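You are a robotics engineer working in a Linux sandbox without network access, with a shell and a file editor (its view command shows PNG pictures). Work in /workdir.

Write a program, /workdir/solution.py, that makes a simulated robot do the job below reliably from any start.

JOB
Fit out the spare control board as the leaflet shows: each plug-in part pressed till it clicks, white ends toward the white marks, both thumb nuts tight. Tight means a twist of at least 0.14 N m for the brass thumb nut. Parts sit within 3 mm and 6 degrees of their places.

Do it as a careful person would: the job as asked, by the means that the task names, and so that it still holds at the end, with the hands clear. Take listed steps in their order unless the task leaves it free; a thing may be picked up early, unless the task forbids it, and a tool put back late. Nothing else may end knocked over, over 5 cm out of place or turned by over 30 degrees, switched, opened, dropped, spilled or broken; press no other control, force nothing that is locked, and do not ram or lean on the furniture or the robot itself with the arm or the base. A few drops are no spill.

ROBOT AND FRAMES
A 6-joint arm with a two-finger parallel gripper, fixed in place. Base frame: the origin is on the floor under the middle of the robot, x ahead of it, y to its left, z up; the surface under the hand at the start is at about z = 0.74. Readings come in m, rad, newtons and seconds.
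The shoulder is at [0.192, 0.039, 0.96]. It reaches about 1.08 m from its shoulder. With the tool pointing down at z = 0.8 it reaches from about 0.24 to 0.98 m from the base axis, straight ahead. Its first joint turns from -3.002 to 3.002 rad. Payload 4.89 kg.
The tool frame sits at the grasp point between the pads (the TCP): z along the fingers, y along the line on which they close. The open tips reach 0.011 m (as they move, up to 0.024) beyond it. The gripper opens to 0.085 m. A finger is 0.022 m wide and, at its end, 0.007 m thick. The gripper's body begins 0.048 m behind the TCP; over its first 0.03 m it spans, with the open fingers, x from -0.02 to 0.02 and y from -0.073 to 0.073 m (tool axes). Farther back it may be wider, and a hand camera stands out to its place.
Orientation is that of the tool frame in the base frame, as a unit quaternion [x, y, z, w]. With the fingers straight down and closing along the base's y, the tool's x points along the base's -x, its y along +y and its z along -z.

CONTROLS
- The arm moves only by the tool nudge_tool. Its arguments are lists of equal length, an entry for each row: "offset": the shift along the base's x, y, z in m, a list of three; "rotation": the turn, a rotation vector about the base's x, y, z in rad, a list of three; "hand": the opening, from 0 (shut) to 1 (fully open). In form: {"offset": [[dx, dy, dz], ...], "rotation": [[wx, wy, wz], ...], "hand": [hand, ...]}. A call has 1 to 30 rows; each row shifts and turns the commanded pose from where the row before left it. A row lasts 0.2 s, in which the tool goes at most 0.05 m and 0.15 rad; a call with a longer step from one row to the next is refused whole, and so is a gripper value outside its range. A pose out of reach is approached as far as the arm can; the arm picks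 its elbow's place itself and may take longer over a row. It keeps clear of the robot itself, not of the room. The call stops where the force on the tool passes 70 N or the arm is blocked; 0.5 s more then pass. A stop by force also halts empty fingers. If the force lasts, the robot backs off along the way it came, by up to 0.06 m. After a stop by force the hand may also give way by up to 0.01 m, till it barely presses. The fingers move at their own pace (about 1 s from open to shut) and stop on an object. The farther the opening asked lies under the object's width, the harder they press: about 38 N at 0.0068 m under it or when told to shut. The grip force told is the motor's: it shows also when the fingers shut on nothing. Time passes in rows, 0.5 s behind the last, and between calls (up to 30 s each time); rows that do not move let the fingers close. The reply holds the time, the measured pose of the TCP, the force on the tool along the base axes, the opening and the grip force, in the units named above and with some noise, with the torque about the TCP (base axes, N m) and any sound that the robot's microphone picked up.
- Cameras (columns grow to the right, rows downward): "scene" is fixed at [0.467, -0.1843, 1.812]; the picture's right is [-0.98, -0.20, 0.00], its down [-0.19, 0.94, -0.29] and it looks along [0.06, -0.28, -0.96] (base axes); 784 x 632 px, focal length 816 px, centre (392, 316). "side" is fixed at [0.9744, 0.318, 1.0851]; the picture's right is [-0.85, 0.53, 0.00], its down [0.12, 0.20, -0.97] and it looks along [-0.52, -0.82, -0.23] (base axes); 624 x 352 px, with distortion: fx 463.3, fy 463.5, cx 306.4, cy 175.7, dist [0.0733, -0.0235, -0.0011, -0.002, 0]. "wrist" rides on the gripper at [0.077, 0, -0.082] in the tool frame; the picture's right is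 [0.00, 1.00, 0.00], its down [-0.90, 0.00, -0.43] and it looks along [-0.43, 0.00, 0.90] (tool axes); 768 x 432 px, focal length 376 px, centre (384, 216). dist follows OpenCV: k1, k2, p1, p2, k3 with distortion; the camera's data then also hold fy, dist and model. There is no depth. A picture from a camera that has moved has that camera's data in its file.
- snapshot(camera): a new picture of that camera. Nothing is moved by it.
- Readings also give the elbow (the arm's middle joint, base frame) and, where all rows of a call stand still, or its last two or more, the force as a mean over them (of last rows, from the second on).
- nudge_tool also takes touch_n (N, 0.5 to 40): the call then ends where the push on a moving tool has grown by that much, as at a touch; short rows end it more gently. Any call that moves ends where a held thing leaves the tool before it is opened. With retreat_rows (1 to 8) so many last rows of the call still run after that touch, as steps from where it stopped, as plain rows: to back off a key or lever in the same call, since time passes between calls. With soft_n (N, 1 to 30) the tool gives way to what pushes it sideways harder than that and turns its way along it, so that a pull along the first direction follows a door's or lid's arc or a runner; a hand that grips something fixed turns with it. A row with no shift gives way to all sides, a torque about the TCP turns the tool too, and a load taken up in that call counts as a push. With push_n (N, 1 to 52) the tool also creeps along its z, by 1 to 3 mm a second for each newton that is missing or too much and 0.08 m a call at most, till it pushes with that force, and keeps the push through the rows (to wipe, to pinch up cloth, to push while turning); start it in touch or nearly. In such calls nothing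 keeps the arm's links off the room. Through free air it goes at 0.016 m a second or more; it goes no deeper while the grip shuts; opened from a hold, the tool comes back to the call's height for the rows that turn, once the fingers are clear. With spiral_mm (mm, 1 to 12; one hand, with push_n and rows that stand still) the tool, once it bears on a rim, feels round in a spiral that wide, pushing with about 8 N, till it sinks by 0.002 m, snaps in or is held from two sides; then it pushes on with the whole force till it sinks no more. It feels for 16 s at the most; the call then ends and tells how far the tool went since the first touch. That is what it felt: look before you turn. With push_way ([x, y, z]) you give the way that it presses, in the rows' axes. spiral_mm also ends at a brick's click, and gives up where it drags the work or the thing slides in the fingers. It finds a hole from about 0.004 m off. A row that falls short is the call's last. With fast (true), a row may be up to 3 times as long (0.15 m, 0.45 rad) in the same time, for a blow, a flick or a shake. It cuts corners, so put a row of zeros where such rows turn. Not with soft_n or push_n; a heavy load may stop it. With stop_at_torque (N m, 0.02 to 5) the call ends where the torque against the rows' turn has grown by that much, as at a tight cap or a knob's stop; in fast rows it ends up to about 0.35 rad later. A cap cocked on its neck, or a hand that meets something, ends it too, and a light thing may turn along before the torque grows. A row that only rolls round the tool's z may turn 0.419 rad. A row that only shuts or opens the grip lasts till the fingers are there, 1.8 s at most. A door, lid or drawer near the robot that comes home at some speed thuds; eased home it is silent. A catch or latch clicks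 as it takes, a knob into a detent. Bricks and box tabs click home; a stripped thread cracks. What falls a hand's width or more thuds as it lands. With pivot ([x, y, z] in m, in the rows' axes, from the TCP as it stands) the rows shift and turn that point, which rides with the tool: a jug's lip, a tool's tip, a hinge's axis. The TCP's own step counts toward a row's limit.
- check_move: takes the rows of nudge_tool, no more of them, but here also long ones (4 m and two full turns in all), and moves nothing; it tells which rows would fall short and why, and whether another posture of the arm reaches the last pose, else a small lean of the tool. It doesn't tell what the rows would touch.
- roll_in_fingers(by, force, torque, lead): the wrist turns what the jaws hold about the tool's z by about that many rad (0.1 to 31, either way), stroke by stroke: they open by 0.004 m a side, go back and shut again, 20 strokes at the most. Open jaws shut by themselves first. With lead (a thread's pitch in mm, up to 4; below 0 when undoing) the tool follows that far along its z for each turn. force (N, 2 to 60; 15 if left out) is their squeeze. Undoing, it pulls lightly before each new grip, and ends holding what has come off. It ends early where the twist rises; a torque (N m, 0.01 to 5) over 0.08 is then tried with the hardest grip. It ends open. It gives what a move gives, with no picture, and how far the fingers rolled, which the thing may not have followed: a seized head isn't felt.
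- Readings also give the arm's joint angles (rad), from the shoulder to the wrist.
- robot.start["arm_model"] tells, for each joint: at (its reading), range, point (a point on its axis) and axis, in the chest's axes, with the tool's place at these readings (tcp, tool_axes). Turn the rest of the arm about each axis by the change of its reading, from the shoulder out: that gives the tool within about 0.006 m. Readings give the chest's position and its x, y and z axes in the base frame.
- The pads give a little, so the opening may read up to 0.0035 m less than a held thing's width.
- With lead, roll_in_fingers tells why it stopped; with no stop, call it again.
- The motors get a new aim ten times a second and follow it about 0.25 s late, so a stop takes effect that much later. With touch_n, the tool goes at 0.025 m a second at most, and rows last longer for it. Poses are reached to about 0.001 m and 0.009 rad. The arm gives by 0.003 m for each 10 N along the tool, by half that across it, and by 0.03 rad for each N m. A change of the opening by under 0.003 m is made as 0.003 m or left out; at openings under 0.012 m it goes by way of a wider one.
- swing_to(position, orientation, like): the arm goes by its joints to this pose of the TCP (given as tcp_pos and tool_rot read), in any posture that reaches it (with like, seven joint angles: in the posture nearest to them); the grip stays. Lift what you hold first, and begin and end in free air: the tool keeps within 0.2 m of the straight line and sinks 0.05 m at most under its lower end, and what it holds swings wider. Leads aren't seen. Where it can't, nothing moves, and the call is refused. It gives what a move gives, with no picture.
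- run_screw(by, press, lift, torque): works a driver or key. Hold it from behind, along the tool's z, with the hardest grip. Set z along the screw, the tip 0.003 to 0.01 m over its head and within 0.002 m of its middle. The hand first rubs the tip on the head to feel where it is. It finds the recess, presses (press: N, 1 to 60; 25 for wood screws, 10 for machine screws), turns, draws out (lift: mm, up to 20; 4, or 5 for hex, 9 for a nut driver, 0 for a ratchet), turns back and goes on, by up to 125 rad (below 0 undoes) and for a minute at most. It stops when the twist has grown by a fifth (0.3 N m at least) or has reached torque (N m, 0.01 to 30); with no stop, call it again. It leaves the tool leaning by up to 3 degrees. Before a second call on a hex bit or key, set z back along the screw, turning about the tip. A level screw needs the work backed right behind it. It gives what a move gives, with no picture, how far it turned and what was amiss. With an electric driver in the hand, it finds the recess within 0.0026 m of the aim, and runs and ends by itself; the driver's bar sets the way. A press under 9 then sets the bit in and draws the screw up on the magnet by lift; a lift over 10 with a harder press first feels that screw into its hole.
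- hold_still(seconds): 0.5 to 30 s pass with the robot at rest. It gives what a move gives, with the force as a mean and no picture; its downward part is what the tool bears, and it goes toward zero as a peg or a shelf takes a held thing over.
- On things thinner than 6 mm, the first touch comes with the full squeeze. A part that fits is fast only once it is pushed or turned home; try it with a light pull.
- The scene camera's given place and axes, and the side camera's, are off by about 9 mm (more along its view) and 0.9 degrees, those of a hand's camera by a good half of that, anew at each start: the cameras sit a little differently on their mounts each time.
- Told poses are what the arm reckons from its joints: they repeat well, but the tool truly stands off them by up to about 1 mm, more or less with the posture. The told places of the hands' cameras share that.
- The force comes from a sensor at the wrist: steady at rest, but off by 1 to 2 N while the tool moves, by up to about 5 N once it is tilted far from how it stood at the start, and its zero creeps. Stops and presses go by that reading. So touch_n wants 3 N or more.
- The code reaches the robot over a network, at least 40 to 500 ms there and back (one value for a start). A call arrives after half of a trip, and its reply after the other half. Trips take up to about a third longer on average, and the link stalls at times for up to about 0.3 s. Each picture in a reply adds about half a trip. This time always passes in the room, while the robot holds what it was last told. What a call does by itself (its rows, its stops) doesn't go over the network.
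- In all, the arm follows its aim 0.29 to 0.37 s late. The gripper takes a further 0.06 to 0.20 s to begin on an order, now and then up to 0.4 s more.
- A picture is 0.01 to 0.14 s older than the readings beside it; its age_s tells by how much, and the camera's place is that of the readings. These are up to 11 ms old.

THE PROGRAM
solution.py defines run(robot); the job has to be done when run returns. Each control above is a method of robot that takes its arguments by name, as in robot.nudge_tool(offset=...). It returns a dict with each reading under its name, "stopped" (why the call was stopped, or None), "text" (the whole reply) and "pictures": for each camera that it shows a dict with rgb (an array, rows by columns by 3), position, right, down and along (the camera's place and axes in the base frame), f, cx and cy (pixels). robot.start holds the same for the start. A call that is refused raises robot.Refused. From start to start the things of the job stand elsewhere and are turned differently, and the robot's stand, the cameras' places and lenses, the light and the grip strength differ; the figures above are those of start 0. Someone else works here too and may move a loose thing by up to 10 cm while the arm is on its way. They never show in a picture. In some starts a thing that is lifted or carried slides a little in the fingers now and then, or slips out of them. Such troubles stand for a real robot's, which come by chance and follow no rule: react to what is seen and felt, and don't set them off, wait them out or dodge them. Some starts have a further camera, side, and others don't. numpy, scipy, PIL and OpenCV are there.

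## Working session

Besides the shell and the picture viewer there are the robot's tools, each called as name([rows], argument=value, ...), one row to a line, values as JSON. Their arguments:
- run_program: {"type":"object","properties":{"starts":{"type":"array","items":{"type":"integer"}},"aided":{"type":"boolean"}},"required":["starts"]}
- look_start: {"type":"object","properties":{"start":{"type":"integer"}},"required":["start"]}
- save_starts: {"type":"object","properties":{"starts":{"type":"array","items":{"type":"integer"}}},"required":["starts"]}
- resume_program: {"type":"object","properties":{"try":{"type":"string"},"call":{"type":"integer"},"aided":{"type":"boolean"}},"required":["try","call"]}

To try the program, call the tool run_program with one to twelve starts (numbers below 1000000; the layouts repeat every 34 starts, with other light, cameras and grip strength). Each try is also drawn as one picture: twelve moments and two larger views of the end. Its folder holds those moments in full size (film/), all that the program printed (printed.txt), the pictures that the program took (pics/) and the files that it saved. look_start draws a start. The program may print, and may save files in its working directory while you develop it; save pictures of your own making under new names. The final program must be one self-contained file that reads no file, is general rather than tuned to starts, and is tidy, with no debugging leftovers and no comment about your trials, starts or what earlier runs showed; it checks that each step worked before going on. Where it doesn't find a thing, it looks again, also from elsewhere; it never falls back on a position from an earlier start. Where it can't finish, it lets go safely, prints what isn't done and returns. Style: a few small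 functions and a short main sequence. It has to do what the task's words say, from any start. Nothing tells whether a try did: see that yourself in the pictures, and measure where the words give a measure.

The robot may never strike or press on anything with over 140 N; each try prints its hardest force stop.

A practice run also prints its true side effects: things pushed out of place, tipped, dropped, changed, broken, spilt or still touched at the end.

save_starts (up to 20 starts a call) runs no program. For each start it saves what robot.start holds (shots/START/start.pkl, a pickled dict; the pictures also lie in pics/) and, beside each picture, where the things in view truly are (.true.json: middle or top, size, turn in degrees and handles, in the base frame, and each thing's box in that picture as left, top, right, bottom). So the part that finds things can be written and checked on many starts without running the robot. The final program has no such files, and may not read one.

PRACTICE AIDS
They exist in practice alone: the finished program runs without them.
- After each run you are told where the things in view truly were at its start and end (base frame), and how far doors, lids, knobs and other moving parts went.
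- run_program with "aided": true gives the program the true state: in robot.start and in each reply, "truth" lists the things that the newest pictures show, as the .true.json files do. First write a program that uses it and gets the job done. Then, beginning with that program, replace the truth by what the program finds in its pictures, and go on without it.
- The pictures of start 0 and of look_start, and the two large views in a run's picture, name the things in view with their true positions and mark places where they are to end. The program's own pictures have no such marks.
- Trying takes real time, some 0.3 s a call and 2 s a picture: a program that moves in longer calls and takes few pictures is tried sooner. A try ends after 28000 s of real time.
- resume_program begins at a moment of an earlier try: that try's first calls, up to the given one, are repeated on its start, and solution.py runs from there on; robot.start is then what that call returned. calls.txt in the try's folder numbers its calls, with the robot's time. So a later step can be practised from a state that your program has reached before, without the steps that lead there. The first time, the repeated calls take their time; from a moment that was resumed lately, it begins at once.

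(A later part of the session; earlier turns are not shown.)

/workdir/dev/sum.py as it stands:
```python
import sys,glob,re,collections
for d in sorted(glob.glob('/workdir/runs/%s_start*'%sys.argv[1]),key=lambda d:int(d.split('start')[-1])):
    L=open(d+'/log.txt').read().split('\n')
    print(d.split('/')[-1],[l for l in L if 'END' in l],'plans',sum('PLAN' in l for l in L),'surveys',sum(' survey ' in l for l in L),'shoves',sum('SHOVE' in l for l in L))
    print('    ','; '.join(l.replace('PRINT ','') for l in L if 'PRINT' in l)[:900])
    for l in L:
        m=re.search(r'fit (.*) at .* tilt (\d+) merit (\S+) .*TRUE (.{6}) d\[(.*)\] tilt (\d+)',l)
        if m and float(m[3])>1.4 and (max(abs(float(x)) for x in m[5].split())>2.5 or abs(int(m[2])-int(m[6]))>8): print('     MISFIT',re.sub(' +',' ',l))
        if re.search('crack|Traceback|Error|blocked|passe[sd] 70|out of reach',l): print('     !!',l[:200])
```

```bash
cd /workdir; grep -E "PLAN|PINCH|SHOVE|PRINT|fit |stopped|grip w" runs/033_start28/log.txt | cut -c1-170 | head -40; echo "/workdir/runs/027_start13/state/0476.pkl 4" > dev/resume.txt
```

```text
[582] PLAN yellow fuse [ 99.4 -36.8  19.4] NONE
[582] PINCH ('-29', 'axis', array([ 0.1, 10. ,  0.1]), 'goal', array([  -1.9, -200.1]))
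[589]   grip w 18.3 F [-0.6 -1.5  0.2]
[595]     nudge_tool stopped in row 7: touch F [-0.1 -1.6 -0.2] w 18.3
[604]   fit yellow fuse at [  -8.  -199.4    2.2] tilt 87 merit 3.64 off 6 TRUE yellow d[ 0.1 -0.2 -0.3] tilt 87
[604] PLAN yellow fuse [  -8. -199.    2.] tilt 87 pick +66 w19+12 -> -20 +12 SEAT [110. -34.] tip [-8.5 -0.  10.8]
[610]     nudge_tool stopped in row 7: touch F [-0.6 -3.9 -1.7] w 31.3
[612]   grip w 19.2 F [-1.  -4.1 -1.8]
[620]     nudge_tool stopped in row 4: touch F [ 0.8  0.4 -0.6] w 19.2
[628] PRINT [True]
```

resume_program(try="027_start13", call=476, aided=true)

```text
start 13: the program ran to its end; ended at 1086 s after 48 calls; force stops 0; side effects: none; picture: runs/034_start13/film.png
truly, at the start (base frame, m): vented hood middle [0.579, 0.046, 0.767], turned 13.0 degrees; stepper driver middle [0.835, 0.602, 0.748], turned -176.0 degrees; stepper driver middle [0.557, 0.676, 0.748], turned 154.0 degrees; stepper driver middle [0.459, 0.361, 0.748], turned 50.0 degrees; stepper driver middle [0.361, 0.522, 0.748], turned -66.0 degrees; processor module middle [0.804, 0.699, 0.748], turned 92.0 degrees; orange relay middle [0.462, 0.304, 0.748], turned 19.0 degrees; orange relay middle [0.736, 0.398, 0.748], turned 170.0 degrees; red fuse middle [0.465, 0.423, 0.742], turned -38.0 degrees; blue fuse middle [0.539, 0.196, 0.742], turned -1.0 degrees; yellow fuse middle [0.734, 0.345, 0.742], turned 165.0 degrees; brass thumb nut middle [0.726, 0.286, 0.747], turned -126.0 degrees; brass thumb nut middle [0.763, 0.058, 0.747], turned -112.0 degrees; fuse and hood holder middle [0.573, 0.075, 0.756], turned -77.0 degrees; bar towel middle [0.743, -0.162, 0.76], its own corners [[0.703, -0.045, 0.741], [0.785, -0.121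, 0.741], [0.737, -0.251, 0.741], [0.626, -0.198, 0.743]], 27% lying open
truly, at the end (base frame, m): vented hood middle [0.579, 0.046, 0.767], turned 13.0 degrees; stepper driver middle [0.649, 0.322, 0.768], turned -90.0 degrees; stepper driver middle [0.649, 0.397, 0.768], turned -90.0 degrees; stepper driver middle [0.649, 0.359, 0.768], turned -90.0 degrees; stepper driver middle [0.649, 0.283, 0.768], turned -90.0 degrees; processor module middle [0.573, 0.42, 0.763], turned -90.0 degrees; orange relay middle [0.573, 0.362, 0.769], turned 90.0 degrees; orange relay middle [0.573, 0.322, 0.769], turned 90.0 degrees; red fuse middle [0.573, 0.284, 0.765], turned -90.0 degrees; blue fuse middle [0.573, 0.257, 0.764], turned -90.0 degrees; yellow fuse middle [0.734, 0.345, 0.742], turned 165.0 degrees; brass thumb nut middle [0.726, 0.286, 0.747], turned -126.0 degrees; brass thumb nut middle [0.763, 0.058, 0.747], turned -112.0 degrees; fuse and hood holder middle [0.573, 0.075, 0.756], turned -77.0 degrees; control board leaflet middle [0.869, 0.334, 0.873], turned -88.0 degrees; module holder middle [0.602, 0.58, 0.747], turned -90.0 degrees
truly, parts that move: light switch rocker turns from -7 (shut) to 7 (open) degrees: 7 at the start, 7 to 7 on the way, 7 at the end
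[True]
```

```bash
cd /workdir; grep -E "PLAN|PINCH|SHOVE|PRINT|fit |stopped|grip w" runs/034_start13/log.txt | cut -c1-170 | head -40
```

```text
[476] PLAN blue fuse [144.1 -67.7   2.1] NONE
[476] PINCH ('-9', 'axis', array([ -0.5,  -0.1, -10. ]), 'goal', array([  10.1, -190.8]))
[483]     nudge_tool stopped in row 9: touch F [0.3 0.4 0.9] w 35.3
[485]   grip w 12.9 F [-1.8  0.6  5. ]
[491]     nudge_tool stopped in row 8: touch F [ 0.2 -0.1  0.8] w 12.9
[500]   fit blue fuse at [   9.8 -195.9    2.2] tilt 86 merit 4.24 off 5 TRUE blue f d[-0.2  0.7 -0.2] tilt 87
[500] PLAN blue fuse [  10. -196.    2.] tilt 86 pick +56 w19+12 -> -29 +12 SEAT [ 83. -34.] tip [-7.4 -0.   9.4]
[506]     nudge_tool stopped in row 7: touch F [0.1 0.5 4.9] w 30.8
[508]   grip w 19.3 F [0.  1.5 4. ]
[516]     nudge_tool stopped in row 6: touch F [ 0.7 -1.2  4. ] w 19.3
[524] PRINT [True]
```

run_program(starts=[127,132,126,113,124,122,110,121,117,128,131,130], aided=true)

```text
start 127: the program ran to its end; ended at 2490 s after 921 calls; force stops 0; side effects: none; picture: runs/035_start127/film.png
truly, at the start (base frame, m): vented hood middle [0.594, 0.426, 0.767], turned 44.0 degrees; stepper driver middle [0.379, 0.793, 0.748], turned -146.0 degrees; stepper driver middle [0.298, 0.516, 0.748], turned 108.0 degrees; stepper driver middle [0.294, 0.968, 0.748], turned 173.0 degrees; stepper driver middle [0.307, 0.882, 0.748], turned 179.0 degrees; processor module middle [0.07, 0.504, 0.748], turned 132.0 degrees; orange relay middle [0.414, 0.732, 0.748], turned 99.0 degrees; orange relay middle [0.174, 0.582, 0.748], turned -23.0 degrees; red fuse middle [0.344, 0.365, 0.742], turned 2.0 degrees; blue fuse middle [0.56, 0.57, 0.742], turned -33.0 degrees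; yellow fuse middle [0.5, 0.714, 0.742], turned 17.0 degrees; brass thumb nut middle [0.249, 0.607, 0.747], turned -119.0 degrees; brass thumb nut middle [0.281, 0.58, 0.747], turned -155.0 degrees; fuse and hood holder middle [0.574, 0.446, 0.756], turned -46.0 degrees
truly, at the end (base frame, m): vented hood middle [0.395, 0.664, 0.789], turned 135.0 degrees; stepper driver middle [0.355, 0.704, 0.768], turned -45.0 degrees; stepper driver middle [0.409, 0.65, 0.768], turned -45.0 degrees; stepper driver middle [0.436, 0.623, 0.768], turned -45.0 degrees; stepper driver middle [0.382, 0.677, 0.768], turned -46.0 degrees; processor module middle [0.285, 0.667, 0.764], turned -45.0 degrees; orange relay middle [0.354, 0.597, 0.769], turned 135.0 degrees; orange relay middle [0.326, 0.625, 0.769], turned 135.0 degrees; red fuse middle [0.381, 0.571, 0.764], turned -45.0 degrees; blue fuse middle [0.4, 0.551, 0.764], turned -45.0 degrees; yellow fuse middle [0.419, 0.533, 0.764], turned -45.0 degrees; brass thumb nut middle [0.462, 0.597, 0.803], turned 108.0 degrees; brass thumb nut middle [0.328, 0.731, 0.803], turned 121.0 degrees; fuse and hood holder middle [0.574, 0.446, 0.756], turned -46.0 degrees; control board leaflet middle [0.556, 0.824, 0.873], turned -45.0 degrees; module holder middle [0.192, 0.8, 0.747], turned -45.0 degrees
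truly, parts that move: light switch rocker turns from -7 (shut) to 7 (open) degrees: 7 at the start, 7 to 7 on the way, 7 at the end
The board is fitted out.

start 132: the program did not end by itself; ended at 117 s after 54 calls; force stops 0; side effects: none; picture: runs/035_start132/film.png
truly, at the start (base frame, m): vented hood middle [0.6, -0.023, 0.767], turned 14.0 degrees; stepper driver middle [0.425, 0.295, 0.748], turned -137.0 degrees; stepper driver middle [0.677, 0.448, 0.748], turned -96.0 degrees; stepper driver middle [0.882, 0.541, 0.748], turned 121.0 degrees; stepper driver middle [0.706, 0.346, 0.752], turned -25.0 degrees; processor module middle [0.38, 0.483, 0.748], turned 105.0 degrees; orange relay middle [0.452, 0.358, 0.748], turned 137.0 degrees; orange relay middle [0.723, 0.42, 0.748], turned 166.0 degrees; red fuse middle [0.659, 0.125, 0.742], turned 105.0 degrees; blue fuse middle [0.588, 0.043, 0.757], turned -78.0 degrees; yellow fuse middle [0.547, 0.127, 0.742], turned 137.0 degrees; brass thumb nut middle [0.449, 0.049, 0.747], turned 1.0 degrees; brass thumb nut middle [0.436, 0.183, 0.747], turned -89.0 degrees; module holder middle [0.602, 0.53, 0.747], turned -90.0 degrees
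truly, at the end (base frame, m): vented hood middle [0.6, -0.023, 0.767], turned 14.0 degrees; stepper driver middle [0.425, 0.295, 0.748], turned -137.0 degrees; stepper driver middle [0.677, 0.448, 0.748], turned -96.0 degrees; stepper driver middle [0.882, 0.541, 0.748], turned 121.0 degrees; stepper driver middle [0.706, 0.346, 0.752], turned -25.0 degrees; processor module middle [0.38, 0.483, 0.748], turned 105.0 degrees; orange relay middle [0.452, 0.358, 0.748], turned 137.0 degrees; orange relay middle [0.723, 0.42, 0.748], turned 166.0 degrees; red fuse middle [0.659, 0.125, 0.742], turned 105.0 degrees; blue fuse middle [0.588, 0.043, 0.757], turned -78.0 degrees; yellow fuse middle [0.547, 0.127, 0.742], turned 137.0 degrees; brass thumb nut middle [0.449, 0.049, 0.747], turned 1.0 degrees; brass thumb nut middle [0.436, 0.183, 0.747], turned -89.0 degrees; fuse and hood holder middle [0.593, 0.005, 0.756], turned -76.0 degrees; control board leaflet middle [0.868, 0.273, 0.873], turned -92.0 degrees; bar towel middle [0.743, -0.212, 0.76], its own corners [[0.703, -0.095, 0.741], [0.785, -0.171, 0.741], [0.737, -0.301, 0.741], [0.626, -0.248, 0.743]], 27% lying open
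truly, parts that move: light switch rocker turns from -7 (shut) to 7 (open) degrees: 7 at the start, 7 to 7 on the way, 7 at the end

start 126: the program ran to its end; ended at 2234 s after 831 calls; force stops 0; side effects: none; picture: runs/035_start126/film.png
truly, at the start (base frame, m): vented hood middle [0.512, 0.135, 0.767], turned 1.0 degrees; stepper driver middle [0.802, 0.668, 0.748], turned 155.0 degrees; stepper driver middle [0.511, 0.653, 0.761], turned -79.0 degrees; stepper driver middle [0.491, 0.509, 0.748], turned -18.0 degrees; stepper driver middle [0.747, 0.579, 0.748], turned 115.0 degrees; processor module middle [0.602, 0.735, 0.748], turned 65.0 degrees; orange relay middle [0.754, 0.734, 0.748], turned 179.0 degrees; orange relay middle [0.459, 0.424, 0.748], turned 50.0 degrees; red fuse middle [0.744, 0.346, 0.742], turned -132.0 degrees; blue fuse middle [0.634, 0.239, 0.742], turned 85.0 degrees; yellow fuse middle [0.627, 0.053, 0.742], turned 2.0 degrees; brass thumb nut middle [0.601, 0.492, 0.759], turned -131.0 degrees; brass thumb nut middle [0.619, 0.338, 0.759], turned -99.0 degrees; bar towel middle [0.743, -0.112, 0.76], its own corners [[0.703, 0.005, 0.741], [0.785, -0.071, 0.741], [0.737, -0.201, 0.741], [0.626, -0.148, 0.743]], 27% lying open; fuse and hood holder middle [0.511, 0.164, 0.756], turned -89.0 degrees
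truly, at the end (base frame, m): vented hood middle [0.649, 0.39, 0.789], turned -90.0 degrees; stepper driver middle [0.649, 0.333, 0.768], turned -91.0 degrees; stepper driver middle [0.649, 0.371, 0.768], turned -90.0 degrees; stepper driver middle [0.649, 0.448, 0.768], turned -91.0 degrees; stepper driver middle [0.649, 0.409, 0.768], turned -90.0 degrees; processor module middle [0.573, 0.47, 0.763], turned -90.0 degrees; orange relay middle [0.573, 0.372, 0.769], turned 90.0 degrees; orange relay middle [0.573, 0.412, 0.769], turned 89.0 degrees; red fuse middle [0.573, 0.334, 0.764], turned -90.0 degrees; blue fuse middle [0.573, 0.307, 0.764], turned 90.0 degrees; yellow fuse middle [0.573, 0.28, 0.764], turned -90.0 degrees; brass thumb nut middle [0.649, 0.295, 0.803], turned -44.0 degrees; brass thumb nut middle [0.649, 0.485, 0.803], turned 35.0 degrees; control board leaflet middle [0.883, 0.391, 0.873], turned -90.0 degrees; fuse and hood holder middle [0.511, 0.164, 0.756], turned -89.0 degrees; module holder middle [0.581, 0.626, 0.747], turned -91.0 degrees
truly, parts that move: light switch rocker turns from -7 (shut) to 7 (open) degrees: 7 at the start, 7 to 7 on the way, 7 at the end
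The board is fitted out.

start 113: the program ran to its end; ended at 1837 s after 639 calls; force stops 0; side effects: none; picture: runs/035_start113/film.png
truly, at the start (base frame, m): vented hood middle [0.664, -0.062, 0.767], turned -4.0 degrees; stepper driver middle [0.752, 0.166, 0.755], turned -12.0 degrees; stepper driver middle [0.474, 0.43, 0.748], turned 43.0 degrees; stepper driver middle [0.869, 0.51, 0.748], turned 100.0 degrees; stepper driver middle [0.484, 0.299, 0.748], turned -12.0 degrees; processor module middle [0.44, 0.513, 0.748], turned -2.0 degrees; orange relay middle [0.548, 0.588, 0.748], turned 64.0 degrees; orange relay middle [0.781, 0.291, 0.748], turned -158.0 degrees; red fuse middle [0.466, 0.109, 0.742], turned 76.0 degrees; blue fuse middle [0.546, 0.081, 0.742], turned -132.0 degrees; yellow fuse middle [0.529, 0.318, 0.742], turned -102.0 degrees; brass thumb nut middle [0.518, 0.16, 0.747], turned -86.0 degrees; brass thumb nut middle [0.765, 0.112, 0.747], turned -175.0 degrees; fuse and hood holder middle [0.666, -0.033, 0.756], turned -94.0 degrees
truly, at the end (base frame, m): vented hood middle [0.699, 0.24, 0.789], turned -90.0 degrees; stepper driver middle [0.699, 0.297, 0.768], turned -89.0 degrees; stepper driver middle [0.699, 0.221, 0.768], turned -90.0 degrees; stepper driver middle [0.699, 0.183, 0.768], turned -89.0 degrees; stepper driver middle [0.699, 0.259, 0.768], turned -89.0 degrees; processor module middle [0.623, 0.32, 0.763], turned -90.0 degrees; orange relay middle [0.623, 0.223, 0.769], turned 91.0 degrees; orange relay middle [0.623, 0.262, 0.769], turned 90.0 degrees; red fuse middle [0.623, 0.184, 0.764], turned -90.0 degrees; blue fuse middle [0.623, 0.157, 0.764], turned -90.0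 degrees; yellow fuse middle [0.623, 0.13, 0.764], turned -90.0 degrees; brass thumb nut middle [0.699, 0.145, 0.803], turned 76.0 degrees; brass thumb nut middle [0.699, 0.335, 0.803], turned 96.0 degrees; control board leaflet middle [0.925, 0.214, 0.873], turned -92.0 degrees; fuse and hood holder middle [0.666, -0.033, 0.756], turned -94.0 degrees; module holder middle [0.652, 0.48, 0.747], turned -90.0 degrees
The board is fitted out.

start 124: the simulator could not run this start; take another

start 122: the simulator could not run this start; take another

start 110: the program ran to its end; ended at 2273 s after 863 calls; force stops 0; side effects: none; picture: runs/035_start110/film.png
truly, at the start (base frame, m): vented hood middle [0.535, 0.502, 0.767], turned 45.0 degrees; stepper driver middle [0.115, 0.925, 0.748], turned 61.0 degrees; stepper driver middle [0.339, 0.799, 0.752], turned 43.0 degrees; stepper driver middle [0.187, 0.623, 0.748], turned 56.0 degrees; stepper driver middle [0.007, 0.711, 0.748], turned -97.0 degrees; processor module middle [0.0, 0.786, 0.748], turned -89.0 degrees; orange relay middle [0.269, 0.573, 0.75], turned -151.0 degrees; orange relay middle [0.247, 0.8, 0.748], turned 53.0 degrees; red fuse middle [0.485, 0.629, 0.749], turned -43.0 degrees; blue fuse middle [0.227, 0.531, 0.742], turned -148.0 degrees; yellow fuse middle [0.53, 0.409, 0.742], turned 65.0 degrees; brass thumb nut middle [0.269, 0.646, 0.759], turned 120.0 degrees; brass thumb nut middle [0.37, 0.385, 0.747], turned -48.0 degrees; fuse and hood holder middle [0.515, 0.523, 0.756], turned -45.0 degrees
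truly, at the end (base frame, m): vented hood middle [0.361, 0.699, 0.789], turned -45.0 degrees; stepper driver middle [0.373, 0.686, 0.768], turned -45.0 degrees; stepper driver middle [0.347, 0.713, 0.768], turned -45.0 degrees; stepper driver middle [0.32, 0.74, 0.768], turned -45.0 degrees; stepper driver middle [0.4, 0.659, 0.768], turned -46.0 degrees; processor module middle [0.25, 0.702, 0.764], turned -45.0 degrees; orange relay middle [0.319, 0.632, 0.769], turned -46.0 degrees; orange relay middle [0.291, 0.661, 0.769], turned 135.0 degrees; red fuse middle [0.346, 0.606, 0.764], turned -46.0 degrees; blue fuse middle [0.365, 0.587, 0.764], turned -45.0 degrees; yellow fuse middle [0.384, 0.568, 0.764], turned -45.0 degrees; brass thumb nut middle [0.293, 0.767, 0.803], turned -48.0 degrees; brass thumb nut middle [0.427, 0.632, 0.803], turned -173.0 degrees; fuse and hood holder middle [0.515, 0.523, 0.756], turned -45.0 degrees; control board leaflet middle [0.542, 0.834, 0.873], turned -44.0 degrees; module holder middle [0.157, 0.836, 0.747], turned -45.0 degrees
truly, parts that move: light switch rocker turns from -7 (shut) to 7 (open) degrees: 7 at the start, 7 to 7 on the way, 7 at the end
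The board is fitted out.

start 121: the program did not end by itself; ended at 113 s after 54 calls; force stops 0; side effects: none; picture: runs/035_start121/film.png
truly, at the start (base frame, m): vented hood middle [0.63, 0.019, 0.767], turned -3.0 degrees; stepper driver middle [0.427, 0.463, 0.748], turned 30.0 degrees; stepper driver middle [0.441, 0.342, 0.748], turned -72.0 degrees; stepper driver middle [0.445, 0.252, 0.748], turned -92.0 degrees; stepper driver middle [0.577, 0.445, 0.753], turned 78.0 degrees; processor module middle [0.438, 0.6, 0.748], turned 26.0 degrees; orange relay middle [0.726, 0.429, 0.748], turned -150.0 degrees; orange relay middle [0.367, 0.476, 0.748], turned -73.0 degrees; red fuse middle [0.489, 0.256, 0.742], turned 116.0 degrees; blue fuse middle [0.706, 0.169, 0.742], turned -94.0 degrees; yellow fuse middle [0.487, 0.189, 0.742], turned 4.0 degrees; brass thumb nut middle [0.614, 0.244, 0.759], turned -149.0 degrees; brass thumb nut middle [0.695, 0.117, 0.751], turned -32.0 degrees; fuse and hood holder middle [0.632, 0.048, 0.756], turned -93.0 degrees
truly, at the end (base frame, m): vented hood middle [0.63, 0.019, 0.767], turned -3.0 degrees; stepper driver middle [0.427, 0.463, 0.748], turned 30.0 degrees; stepper driver middle [0.441, 0.342, 0.748], turned -72.0 degrees; stepper driver middle [0.445, 0.252, 0.748], turned -92.0 degrees; stepper driver middle [0.577, 0.445, 0.753], turned 78.0 degrees; processor module middle [0.438, 0.6, 0.748], turned 26.0 degrees; orange relay middle [0.726, 0.429, 0.748], turned -150.0 degrees; orange relay middle [0.367, 0.476, 0.748], turned -73.0 degrees; red fuse middle [0.489, 0.256, 0.742], turned 116.0 degrees; blue fuse middle [0.706, 0.169, 0.742], turned -94.0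 degrees; yellow fuse middle [0.487, 0.189, 0.742], turned 4.0 degrees; brass thumb nut middle [0.614, 0.244, 0.759], turned -149.0 degrees; brass thumb nut middle [0.695, 0.117, 0.751], turned -32.0 degrees; fuse and hood holder middle [0.632, 0.048, 0.756], turned -93.0 degrees; control board leaflet middle [0.876, 0.29, 0.873], turned -90.0 degrees; bar towel middle [0.743, -0.212, 0.76], its own corners [[0.703, -0.095, 0.741], [0.785, -0.172, 0.741], [0.737, -0.301, 0.741], [0.626, -0.248, 0.743]], 27% lying open
truly, parts that move: light switch rocker turns from -7 (shut) to 7 (open) degrees: 7 at the start, 7 to 7 on the way, 7 at the end

start 117: the program ran to its end; ended at 1936 s after 665 calls; force stops 0; side effects: none; picture: runs/035_start117/film.png
truly, at the start (base frame, m): vented hood middle [0.42, 0.51, 0.767], turned 42.0 degrees; stepper driver middle [0.007, 0.675, 0.748], turned 108.0 degrees; stepper driver middle [0.201, 0.62, 0.748], turned -49.0 degrees; stepper driver middle [0.105, 0.597, 0.748], turned -46.0 degrees; stepper driver middle [0.088, 0.803, 0.748], turned 33.0 degrees; processor module middle [0.22, 0.918, 0.748], turned 152.0 degrees; orange relay middle [0.057, 0.717, 0.748], turned 59.0 degrees; orange relay middle [0.106, 0.665, 0.748], turned 82.0 degrees; red fuse middle [0.439, 0.421, 0.742], turned -18.0 degrees; blue fuse middle [0.412, 0.735, 0.742], turned 15.0 degrees; yellow fuse middle [0.131, 0.549, 0.742], turned 115.0 degrees; brass thumb nut middle [0.337, 0.857, 0.747], turned 146.0 degrees; brass thumb nut middle [0.216, 0.566, 0.747], turned -16.0 degrees
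truly, at the end (base frame, m): vented hood middle [0.289, 0.769, 0.789], turned -45.0 degrees; stepper driver middle [0.303, 0.757, 0.768], turned -46.0 degrees; stepper driver middle [0.276, 0.783, 0.768], turned -46.0 degrees; stepper driver middle [0.249, 0.81, 0.768], turned -45.0 degrees; stepper driver middle [0.33, 0.73, 0.768], turned -46.0 degrees; processor module middle [0.179, 0.773, 0.764], turned -45.0 degrees; orange relay middle [0.248, 0.704, 0.769], turned 134.0 degrees; orange relay middle [0.22, 0.732, 0.769], turned -46.0 degrees; red fuse middle [0.275, 0.677, 0.764], turned -45.0 degrees; blue fuse middle [0.294, 0.657, 0.764], turned -46.0 degrees; yellow fuse middle [0.313, 0.638, 0.764], turned -46.0 degrees; brass thumb nut middle [0.222, 0.837, 0.803], turned -119.0 degrees; brass thumb nut middle [0.356, 0.703, 0.803], turned -96.0 degrees; fuse and hood holder middle [0.4, 0.531, 0.756], turned -48.0 degrees; control board leaflet middle [0.446, 0.932, 0.873], turned -43.0 degrees; module holder middle [0.086, 0.907, 0.747], turned -45.0 degrees
truly, parts that move: light switch rocker turns from -7 (shut) to 7 (open) degrees: 7 at the start, 7 to 7 on the way, 7 at the end
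The board is fitted out.

start 128: the simulator could not run this start; take another

start 131: the simulator could not run this start; take another

start 130: the simulator could not run this start; take another
```

```bash
cd /workdir; python3 dev/sum.py 035
```

```text
035_start110 ['[863] END cpu 185 real 1789 rss 610'] plans 30 surveys 3 shoves 0
     [260] stepper driver: it has slid in the fingers; [389] stepper driver: it has slid in the fingers; [412] stepper driver: it was lost on the way; [596] relay: it was lost on the way; [863] The board is fitted out.
035_start113 ['[639] END cpu 158 real 1549 rss 610'] plans 22 surveys 1 shoves 0
     [639] The board is fitted out.
035_start117 ['[665] END cpu 169 real 1591 rss 614'] plans 25 surveys 2 shoves 0
     [614] thumb nut: it does not lie where it did; [665] The board is fitted out.
035_start121 [] plans 0 surveys 1 shoves 0
     
035_start122 [] plans 0 surveys 1 shoves 0
     
035_start124 [] plans 0 surveys 1 shoves 0
     
035_start126 ['[831] END cpu 189 real 1784 rss 603'] plans 31 surveys 2 shoves 1
     [243] stepper driver: it has slid in the fingers; [352] stepper driver: it was lost on the way; [711] yellow fuse: it did not come up; [831] The board is fitted out.
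035_start127 ['[921] END cpu 206 real 1954 rss 627'] plans 32 surveys 5 shoves 0
     [167] stepper driver: it was lost on the way; [391] stepper driver: it was lost on the way; [745] thumb nut: it was lost on the way; [826] thumb nut: it was lost on the way; [921] The board is fitted out.
035_start128 [] plans 0 surveys 1 shoves 0
     
035_start130 [] plans 0 surveys 1 shoves 0
     
035_start131 [] plans 0 surveys 1 shoves 0
     
035_start132 [] plans 0 surveys 1 shoves 0
     
```

```bash
cd /workdir; free -m; cat /sys/fs/cgroup/memory.max /sys/fs/cgroup/memory.events /sys/fs/cgroup/memory.peak 2>/dev/null; for s in 121 122 124 128 130 131 132; do echo "== $s"; ls runs/035_start$s | tr '\n' ' '; cat runs/035_start$s/printed.txt 2>/dev/null | tail -3; tail -2 runs/035_start$s/log.txt | cut -c1-150; ls runs/035_start$s/pics 2>/dev/null | wc -l; done; df -h /workdir | tail -1; dmesg 2>/dev/null | tail -5
```

```text
               total        used        free      shared  buff/cache   available
Mem:            3984         367        3436          13         427        3616
Swap:              0           0           0
== 121
calls.txt film film.png fits log.txt ov pics printed.txt solution.py [18] cal True base [ 286.9 -610.5 -738.7] fingers [ 0.2  0.3 -0.2] mount [ 0.2  5.6 -1.4] cpu 6
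[48]   survey 15 0
60
== 122
fits log.txt ov pics printed.txt solution.py [18] cal True base [ 294.6 -604.5 -740. ] fingers [ 0.1 -0.6  0.3] mount [-0.3 -3.9  9.1] cpu 7
[48]   survey 15 0
60
== 124
fits log.txt ov pics printed.txt solution.py [18] cal True base [ 291.2 -606.2 -740.6] fingers [ 0.7 -0.2  0.1] mount [-2.5 -1.4 -0.1] cpu 6
[48]   survey 15 0
60
== 128
fits log.txt ov pics printed.txt solution.py [18] cal True base [ 342.  -606.1 -739.8] fingers [ 0.1 -0.3  0.2] mount [-7.8 -1.1  5.3] cpu 6
[48]   survey 15 0
60
== 130
fits log.txt ov pics printed.txt solution.py [18] cal True base [ 344.2 -604.9 -739.7] fingers [ 0.1 -0.4  0.3] mount [5.1 3.5 0.3] cpu 6
[48]   survey 15 0
60
== 131
fits log.txt ov pics printed.txt solution.py [18] cal True base [ 339.2 -605.8 -741.3] fingers [ 0.5 -0.  -0.1] mount [-1.5 -1.2  2.8] cpu 6
[48]   survey 15 0
60
== 132
calls.txt film film.png fits log.txt ov pics printed.txt solution.py [18] cal True base [ 292.8 -609.7 -737.3] fingers [-0.5 -0.4  0.6] mount [ 0.4 -0.5  1.6] cpu 7
[48]   survey 15 0
60
/dev/vda        252G  8.7G   73G  11% /
```

```bash
cd /workdir; cat src/e_look.py; sed -n 60,112p src/b_models.py
```

```text
# ---------------------------------------------------------------- looking

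def viewpoints(arm, ground, target, distance, pitches=range(-10, 61, 12)):
    """Hand poses from which the camera looks at the target, and the directions they see it from."""
    yaw, pitch = lattice(np.arange(0, 360, 15), pitches).T
    hands = hand_down(yaw, pitch)
    cameras = hands @ arm.lens @ arm.mount
    ways = -unit(cameras[:, :3, 2] - 0.1 * cameras[:, :3, 1])
    hands[:, :3, 3] = target + ways * distance - cameras[:, :3, 3]
    sight = target + ways[:, None] * np.arange(12, distance, 4)[:, None]
    usable = arm.reaches(hands, ground) & (ground.room(hands, 85, 10) > 25) & (sight[..., 2] > ground.under(sight) - 4).all(1)
    return hands[usable], ways[usable]


def effort(arm, poses):
    """Roughly the seconds that it takes to get to each pose."""
    return abs(arm.posture(poses)[0] - arm.posture(arm.aim)[0]).max(-1) * 1.5


def look_at(arm, ground, target, distance, earlier=(), slant=0):
    """A view of the target from about that slant, away from the directions of the earlier views."""
    for farther in (1, 1.15, 1.35, 1.7, 2.2):
        hands, ways = viewpoints(arm, ground, target, distance * farther)
        if len(hands):
            cost = abs(np.degrees(np.arccos(ways[:, 2])) - slant) + 3 * effort(arm, hands)
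            for view in earlier:
                apart = np.degrees(np.arccos(np.clip(ways @ unit(view.pose[:3, 3] - target), -1, 1)))
                cost += 2 * np.maximum(1.6 * slant - apart, 0)
            arm.travel(hands[cost.argmin()], ground)
            break
    return arm.look()


def stand_off(arm, ground, target, yaw, pitch, distance):
    """Aim the camera at the target with the hand as near that yaw as it can be; says whether it got there."""
    hands, _ = viewpoints(arm, ground, target, distance, [pitch])
    return len(hands) > 0 and arm.travel(hands[angle_between(hands, hand_down(yaw, pitch)).argmin()], ground)


def spots_of(view, colours, size):
    """Places on the table where the view shows a patch of the colours of about that size."""
    mask = np.float32(np.max([view.likeness(colour) for colour in colours], 0) > 0)
    rows, columns = np.nonzero(cv2.GaussianBlur(mask, (0, 0), size * view.focal / view.pose[2, 3]) > 0.5)
    return view.on_level(np.c_[columns, rows], 12) * [1, 1, 0]


def find_flat(shape, views, seeds, backdrop=(), first=15):
    """The best pose of a large thing among those that the seeds lead to by sliding on the table."""
    around = apply(seeds, shape.centre[None])[:, 0]
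    evidence = [Evidence(shape, view, around, backdrop) for view in views]
    stages = [(first, 6, 100), (7, 10, 20), (3, 10, 5), (1.5, 10, 1)]
    poses, scores = climb(evidence, seeds, FLAT, stages)
    return Thing(shape, poses[0]), scores[0]


def scatter(places, count=1500):
    return pose(place=places[RANDOM.integers(len(places), size=count)]) @ spin(Z, RANDOM.uniform(0, 360, count))


def pad_faces(opening):
    """The light side faces of the two pads that the wrist camera sees, as printed patches."""
    middle = finger_tip(opening) - 20.9
    return Shape([block(-middle, side * (opening / 2 + 4.1), 32.8, 5.2, 11, 11, METAL) for side in (-1, 1)], 1.2)


def sightings(thing, view):
    """Where the view shows the fitted thing's edges: model points and their pixels."""
    points = thing.shape.edges_seen(apply(inv(thing.pose), view.pose[:3, 3]))[0]
    pixels = view.project(apply(thing.pose, points))
    inside = ((pixels > 0) & (pixels < view.size)).all(1)
    return points[inside], pixels[inside]


def board_in(view):
    """The board's pose as this one view has it, or None."""
    seeds = shift(*RANDOM.normal(0, [12, 12, 8], (200, 3)).T) @ spin(Z, RANDOM.normal(0, 2, 200))
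    evidence = [Evidence(BOARD, view, BOARD.corners)]
    board = Thing(BOARD, climb(evidence, seeds, [1, 1, 1, 0, 0, 0.5], [(6, 6, 20), (3, 8, 4), (1.5, 10, 1)])[0][0])
    return board if refine(board, [view], reaches=(5, 4, 3, 2, 2, 2)) > 0.4 else None


def solve_mount(views):
    """The correction of the camera's mount and the board's pose that agree best with all views."""
    seen = [(view, *sightings(board, view)) for view in views if (board := board_in(view))]
    if len(seen) < 4:
        return None

    def unpack(values):
        return twisted(np.eye(4), values.reshape(2, 6) * np.repeat([1, 0.005], 3), np.zeros(3))

    def misfit(values):
        mount, board = unpack(values)
        errors = [Camera(view.told @ mount, view.focal, view.middle, view.size).project(apply(board, points)) - pixels
                  for view, points, pixels in seen]
        return np.r_[np.concatenate(errors)[::5].ravel(), 0.1 * values[:6], 5 * values[9:11]]

    return tuple(unpack(least_squares(misfit, np.zeros(12), loss="soft_l1", f_scale=0.5).x))


def finger_offset(view, hand, opening):
    """How far the pads show from where the hand's pose puts them, in the tool's axes."""
    expected = hand @ spin(Y, 90)
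    pads = Thing(pad_faces(opening), expected)
    view.hide([])
    refine(pads, [view], ACROSS, (7, 5, 3), view.pose[:3, :3])
    refine(pads, [view], SHIFTS, (3, 2, 2))
    return (pads.pose - expected)[:3, 3] @ hand[:3, :3]


def tour_board(arm, ground):
    """Views of the board from all sides, each with the hand's pose and opening."""
    for yaw, pitch, distance, arm.opening in (
            (90, 25, 240, 85), (180, 25, 210, 85), (270, 25, 240, 85), (0, 25, 210, 85),
            (0, 55, 190, 40), (90, 0, 190, 40), (180, 55, 190, 20), (270, 45, 190, 20)):
        if stand_off(arm, ground, 30 * Z, yaw, pitch, distance):
            yield arm.look(), arm.pose, arm.width
    arm.opening = 85


def calibrate(arm, ground):
    """Move the frame onto the board, and measure how the wrist camera and the fingers truly sit."""
    for swing in (-40, 80, -40):
        scene = View(arm.robot.snapshot(camera="scene")["pictures"]["scene"], arm.base)
        spots = spots_of(scene, (GREEN, TEAL), 30)
        board, score = find_flat(BOARD, [scene], scatter(spots)) if len(spots) else (None, 0)
        if score > 2:
            arm.rebase(board.pose)
            shots = list(tour_board(arm, ground))
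            if solution := solve_mount([view for view, _, _ in shots]):
                arm.mount, origin = solution
                for view, _, _ in shots:
                    view.pose = view.told @ arm.mount
                arm.fingers = shift(*np.median([finger_offset(*shot) for shot in shots], 0))
                arm.lens, arm.aim = inv(arm.fingers) @ arm.lens, arm.aim @ arm.fingers
                arm.rebase(origin)
                return True
        aside = arm.base @ spin(Z, swing) @ inv(arm.base) @ shift(z=max(330 - arm.aim[2, 3], 0)) @ arm.aim
        arm.travel(aside, Ground([]))
    return False


def leaflet_views(arm, ground):
    for x, yaw, pitch, distance in ((-150, 60, -25, 330), (0, 90, -20, 400), (150, 120, -25, 330)):
        stand_off(arm, ground, np.array([x, 170, 110]), yaw, pitch, distance)
        yield arm.look()


def find_fixtures(views, fronts, board):
    """The leaflet and the two holders; the hood, where it shows, points to its holder."""
    seeds = shift(*RANDOM.uniform([-200, 120], [200, 240], (800, 2)).T) @ spin(Z, RANDOM.uniform(-15, 15, 800))
    leaflet, _ = find_flat(LEAFLET, fronts, seeds @ spin(X, LEAFLET_LEAN), [board])
    refine(leaflet, views + fronts, FLAT, (6, 4, 3, 2))
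    anywhere = lattice(np.arange(-450, 500, 10), np.arange(-300, 200, 10), [0])
    anywhere = anywhere[(abs(anywhere[:, :2]) > [170, 130]).any(1)]
    holder, _ = find_flat(MODULE_HOLDER, views, scatter(anywhere, 3000), [board, leaflet])
    teal = np.concatenate([anywhere[::50]] + [spots_of(view, [TEAL], 8) for view in views])
    teal = teal[(abs(teal[:, :2]) > [150, 100]).any(1)]
    hood, _ = find_flat(HOOD, views, shift(z=21) @ scatter(teal, 500), [board], 8)
    seeds = shift(z=-21) @ hood.pose @ spin(Z, np.repeat([90, -90], 50)) @ shift(x=RANDOM.normal(-29, 4, 100))
    elsewhere = scatter(anywhere[norm(anywhere - holder.centre, axis=1) > 130], 3000)
    fits = [find_flat(HOOD_HOLDER, views, starts, [board, hood], blur) for starts, blur in ((seeds, 4), (elsewhere, 15))]
    return [leaflet, holder, max(fits, key=lambda fit: fit[1])[0]]

    def __init__(self, prisms, spacing, samples=64):
        self.prisms, self.spacing, self.samples = prisms, spacing, samples
        self.corners = np.concatenate([prism.corners for prism in prisms])
        self.centre = (self.corners.min(0) + self.corners.max(0)) / 2
        self.radius = norm(self.corners - self.centre, axis=1).max()
        self.colours = np.array([prism.colour for prism in prisms])

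    @cached_property
    def edge_samples(self):
        rows = []
        for a, b, first, second, smooth in (e for prism in self.prisms for e in prism.edges()):
            length = norm(b - a)
            count = max(1, int(length / self.spacing))
            if length > 1.9:
                rows += [(a + (b - a) * (i + 0.5) / count, unit(b - a), first, second, smooth,
                          length / count) for i in range(count)]
        return [np.array(column) for column in zip(*rows)]

    def cast(self, origins, rays):
        return np.array([prism.cast(origins, rays) for prism in self.prisms])

    def edges_seen(self, eye):
        """Points, tangents and lengths of the edge pieces that show from the eye."""
        points, tangents, first, second, smooth, lengths = self.edge_samples
        sight = unit(eye - points)
        facing = np.c_[dot(sight, first), dot(sight, second)] > 0.02
        seen = np.flatnonzero(facing.any(1) & ~(smooth & facing.all(1)))
        lifted = points[seen] + 0.1 * (first + second)[seen]
        seen = seen[np.isinf(self.cast(lifted, sight[seen]).min(0))]
        return points[seen], tangents[seen], lengths[seen]

    @lru_cache(maxsize=None)
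    def aspect(self, index):
        """Evenly weighted face and edge samples as seen from one of the DIRECTIONS."""
        way = DIRECTIONS[index]
        across = unit(np.cross(way, [0.3, 0.5, 0.8]))
        plane = np.array([across, np.cross(way, across)])
        outline = (self.corners - self.centre) @ plane.T
        low, high = outline.min(0), outline.max(0)
        origins = self.centre + lattice(*np.linspace(low, high, 40).T) @ plane + way * self.radius
        depths = self.cast(origins, np.broadcast_to(-way, origins.shape))
        depth, colours = depths.min(0), self.colours[depths.argmin(0)]
        area = np.isfinite(depth) * [self.TELLING.get(c, 1) for c in colours] * np.prod(high - low)
        spots = draw_evenly(area, self.samples)
        points, tangents, lengths = self.edges_seen(self.centre + way * 1e4)
        lengths = lengths * norm(np.cross(tangents, way), axis=1)
        pieces = draw_evenly(lengths, self.samples)
        places = np.r_[origins[spots] - way * np.minimum(depth[spots, None], 1e3), points[pieces]]
        return (np.float32(places.T), np.float32(tangents[pieces].T), colours[spots],
                area.mean(), lengths.sum())
```

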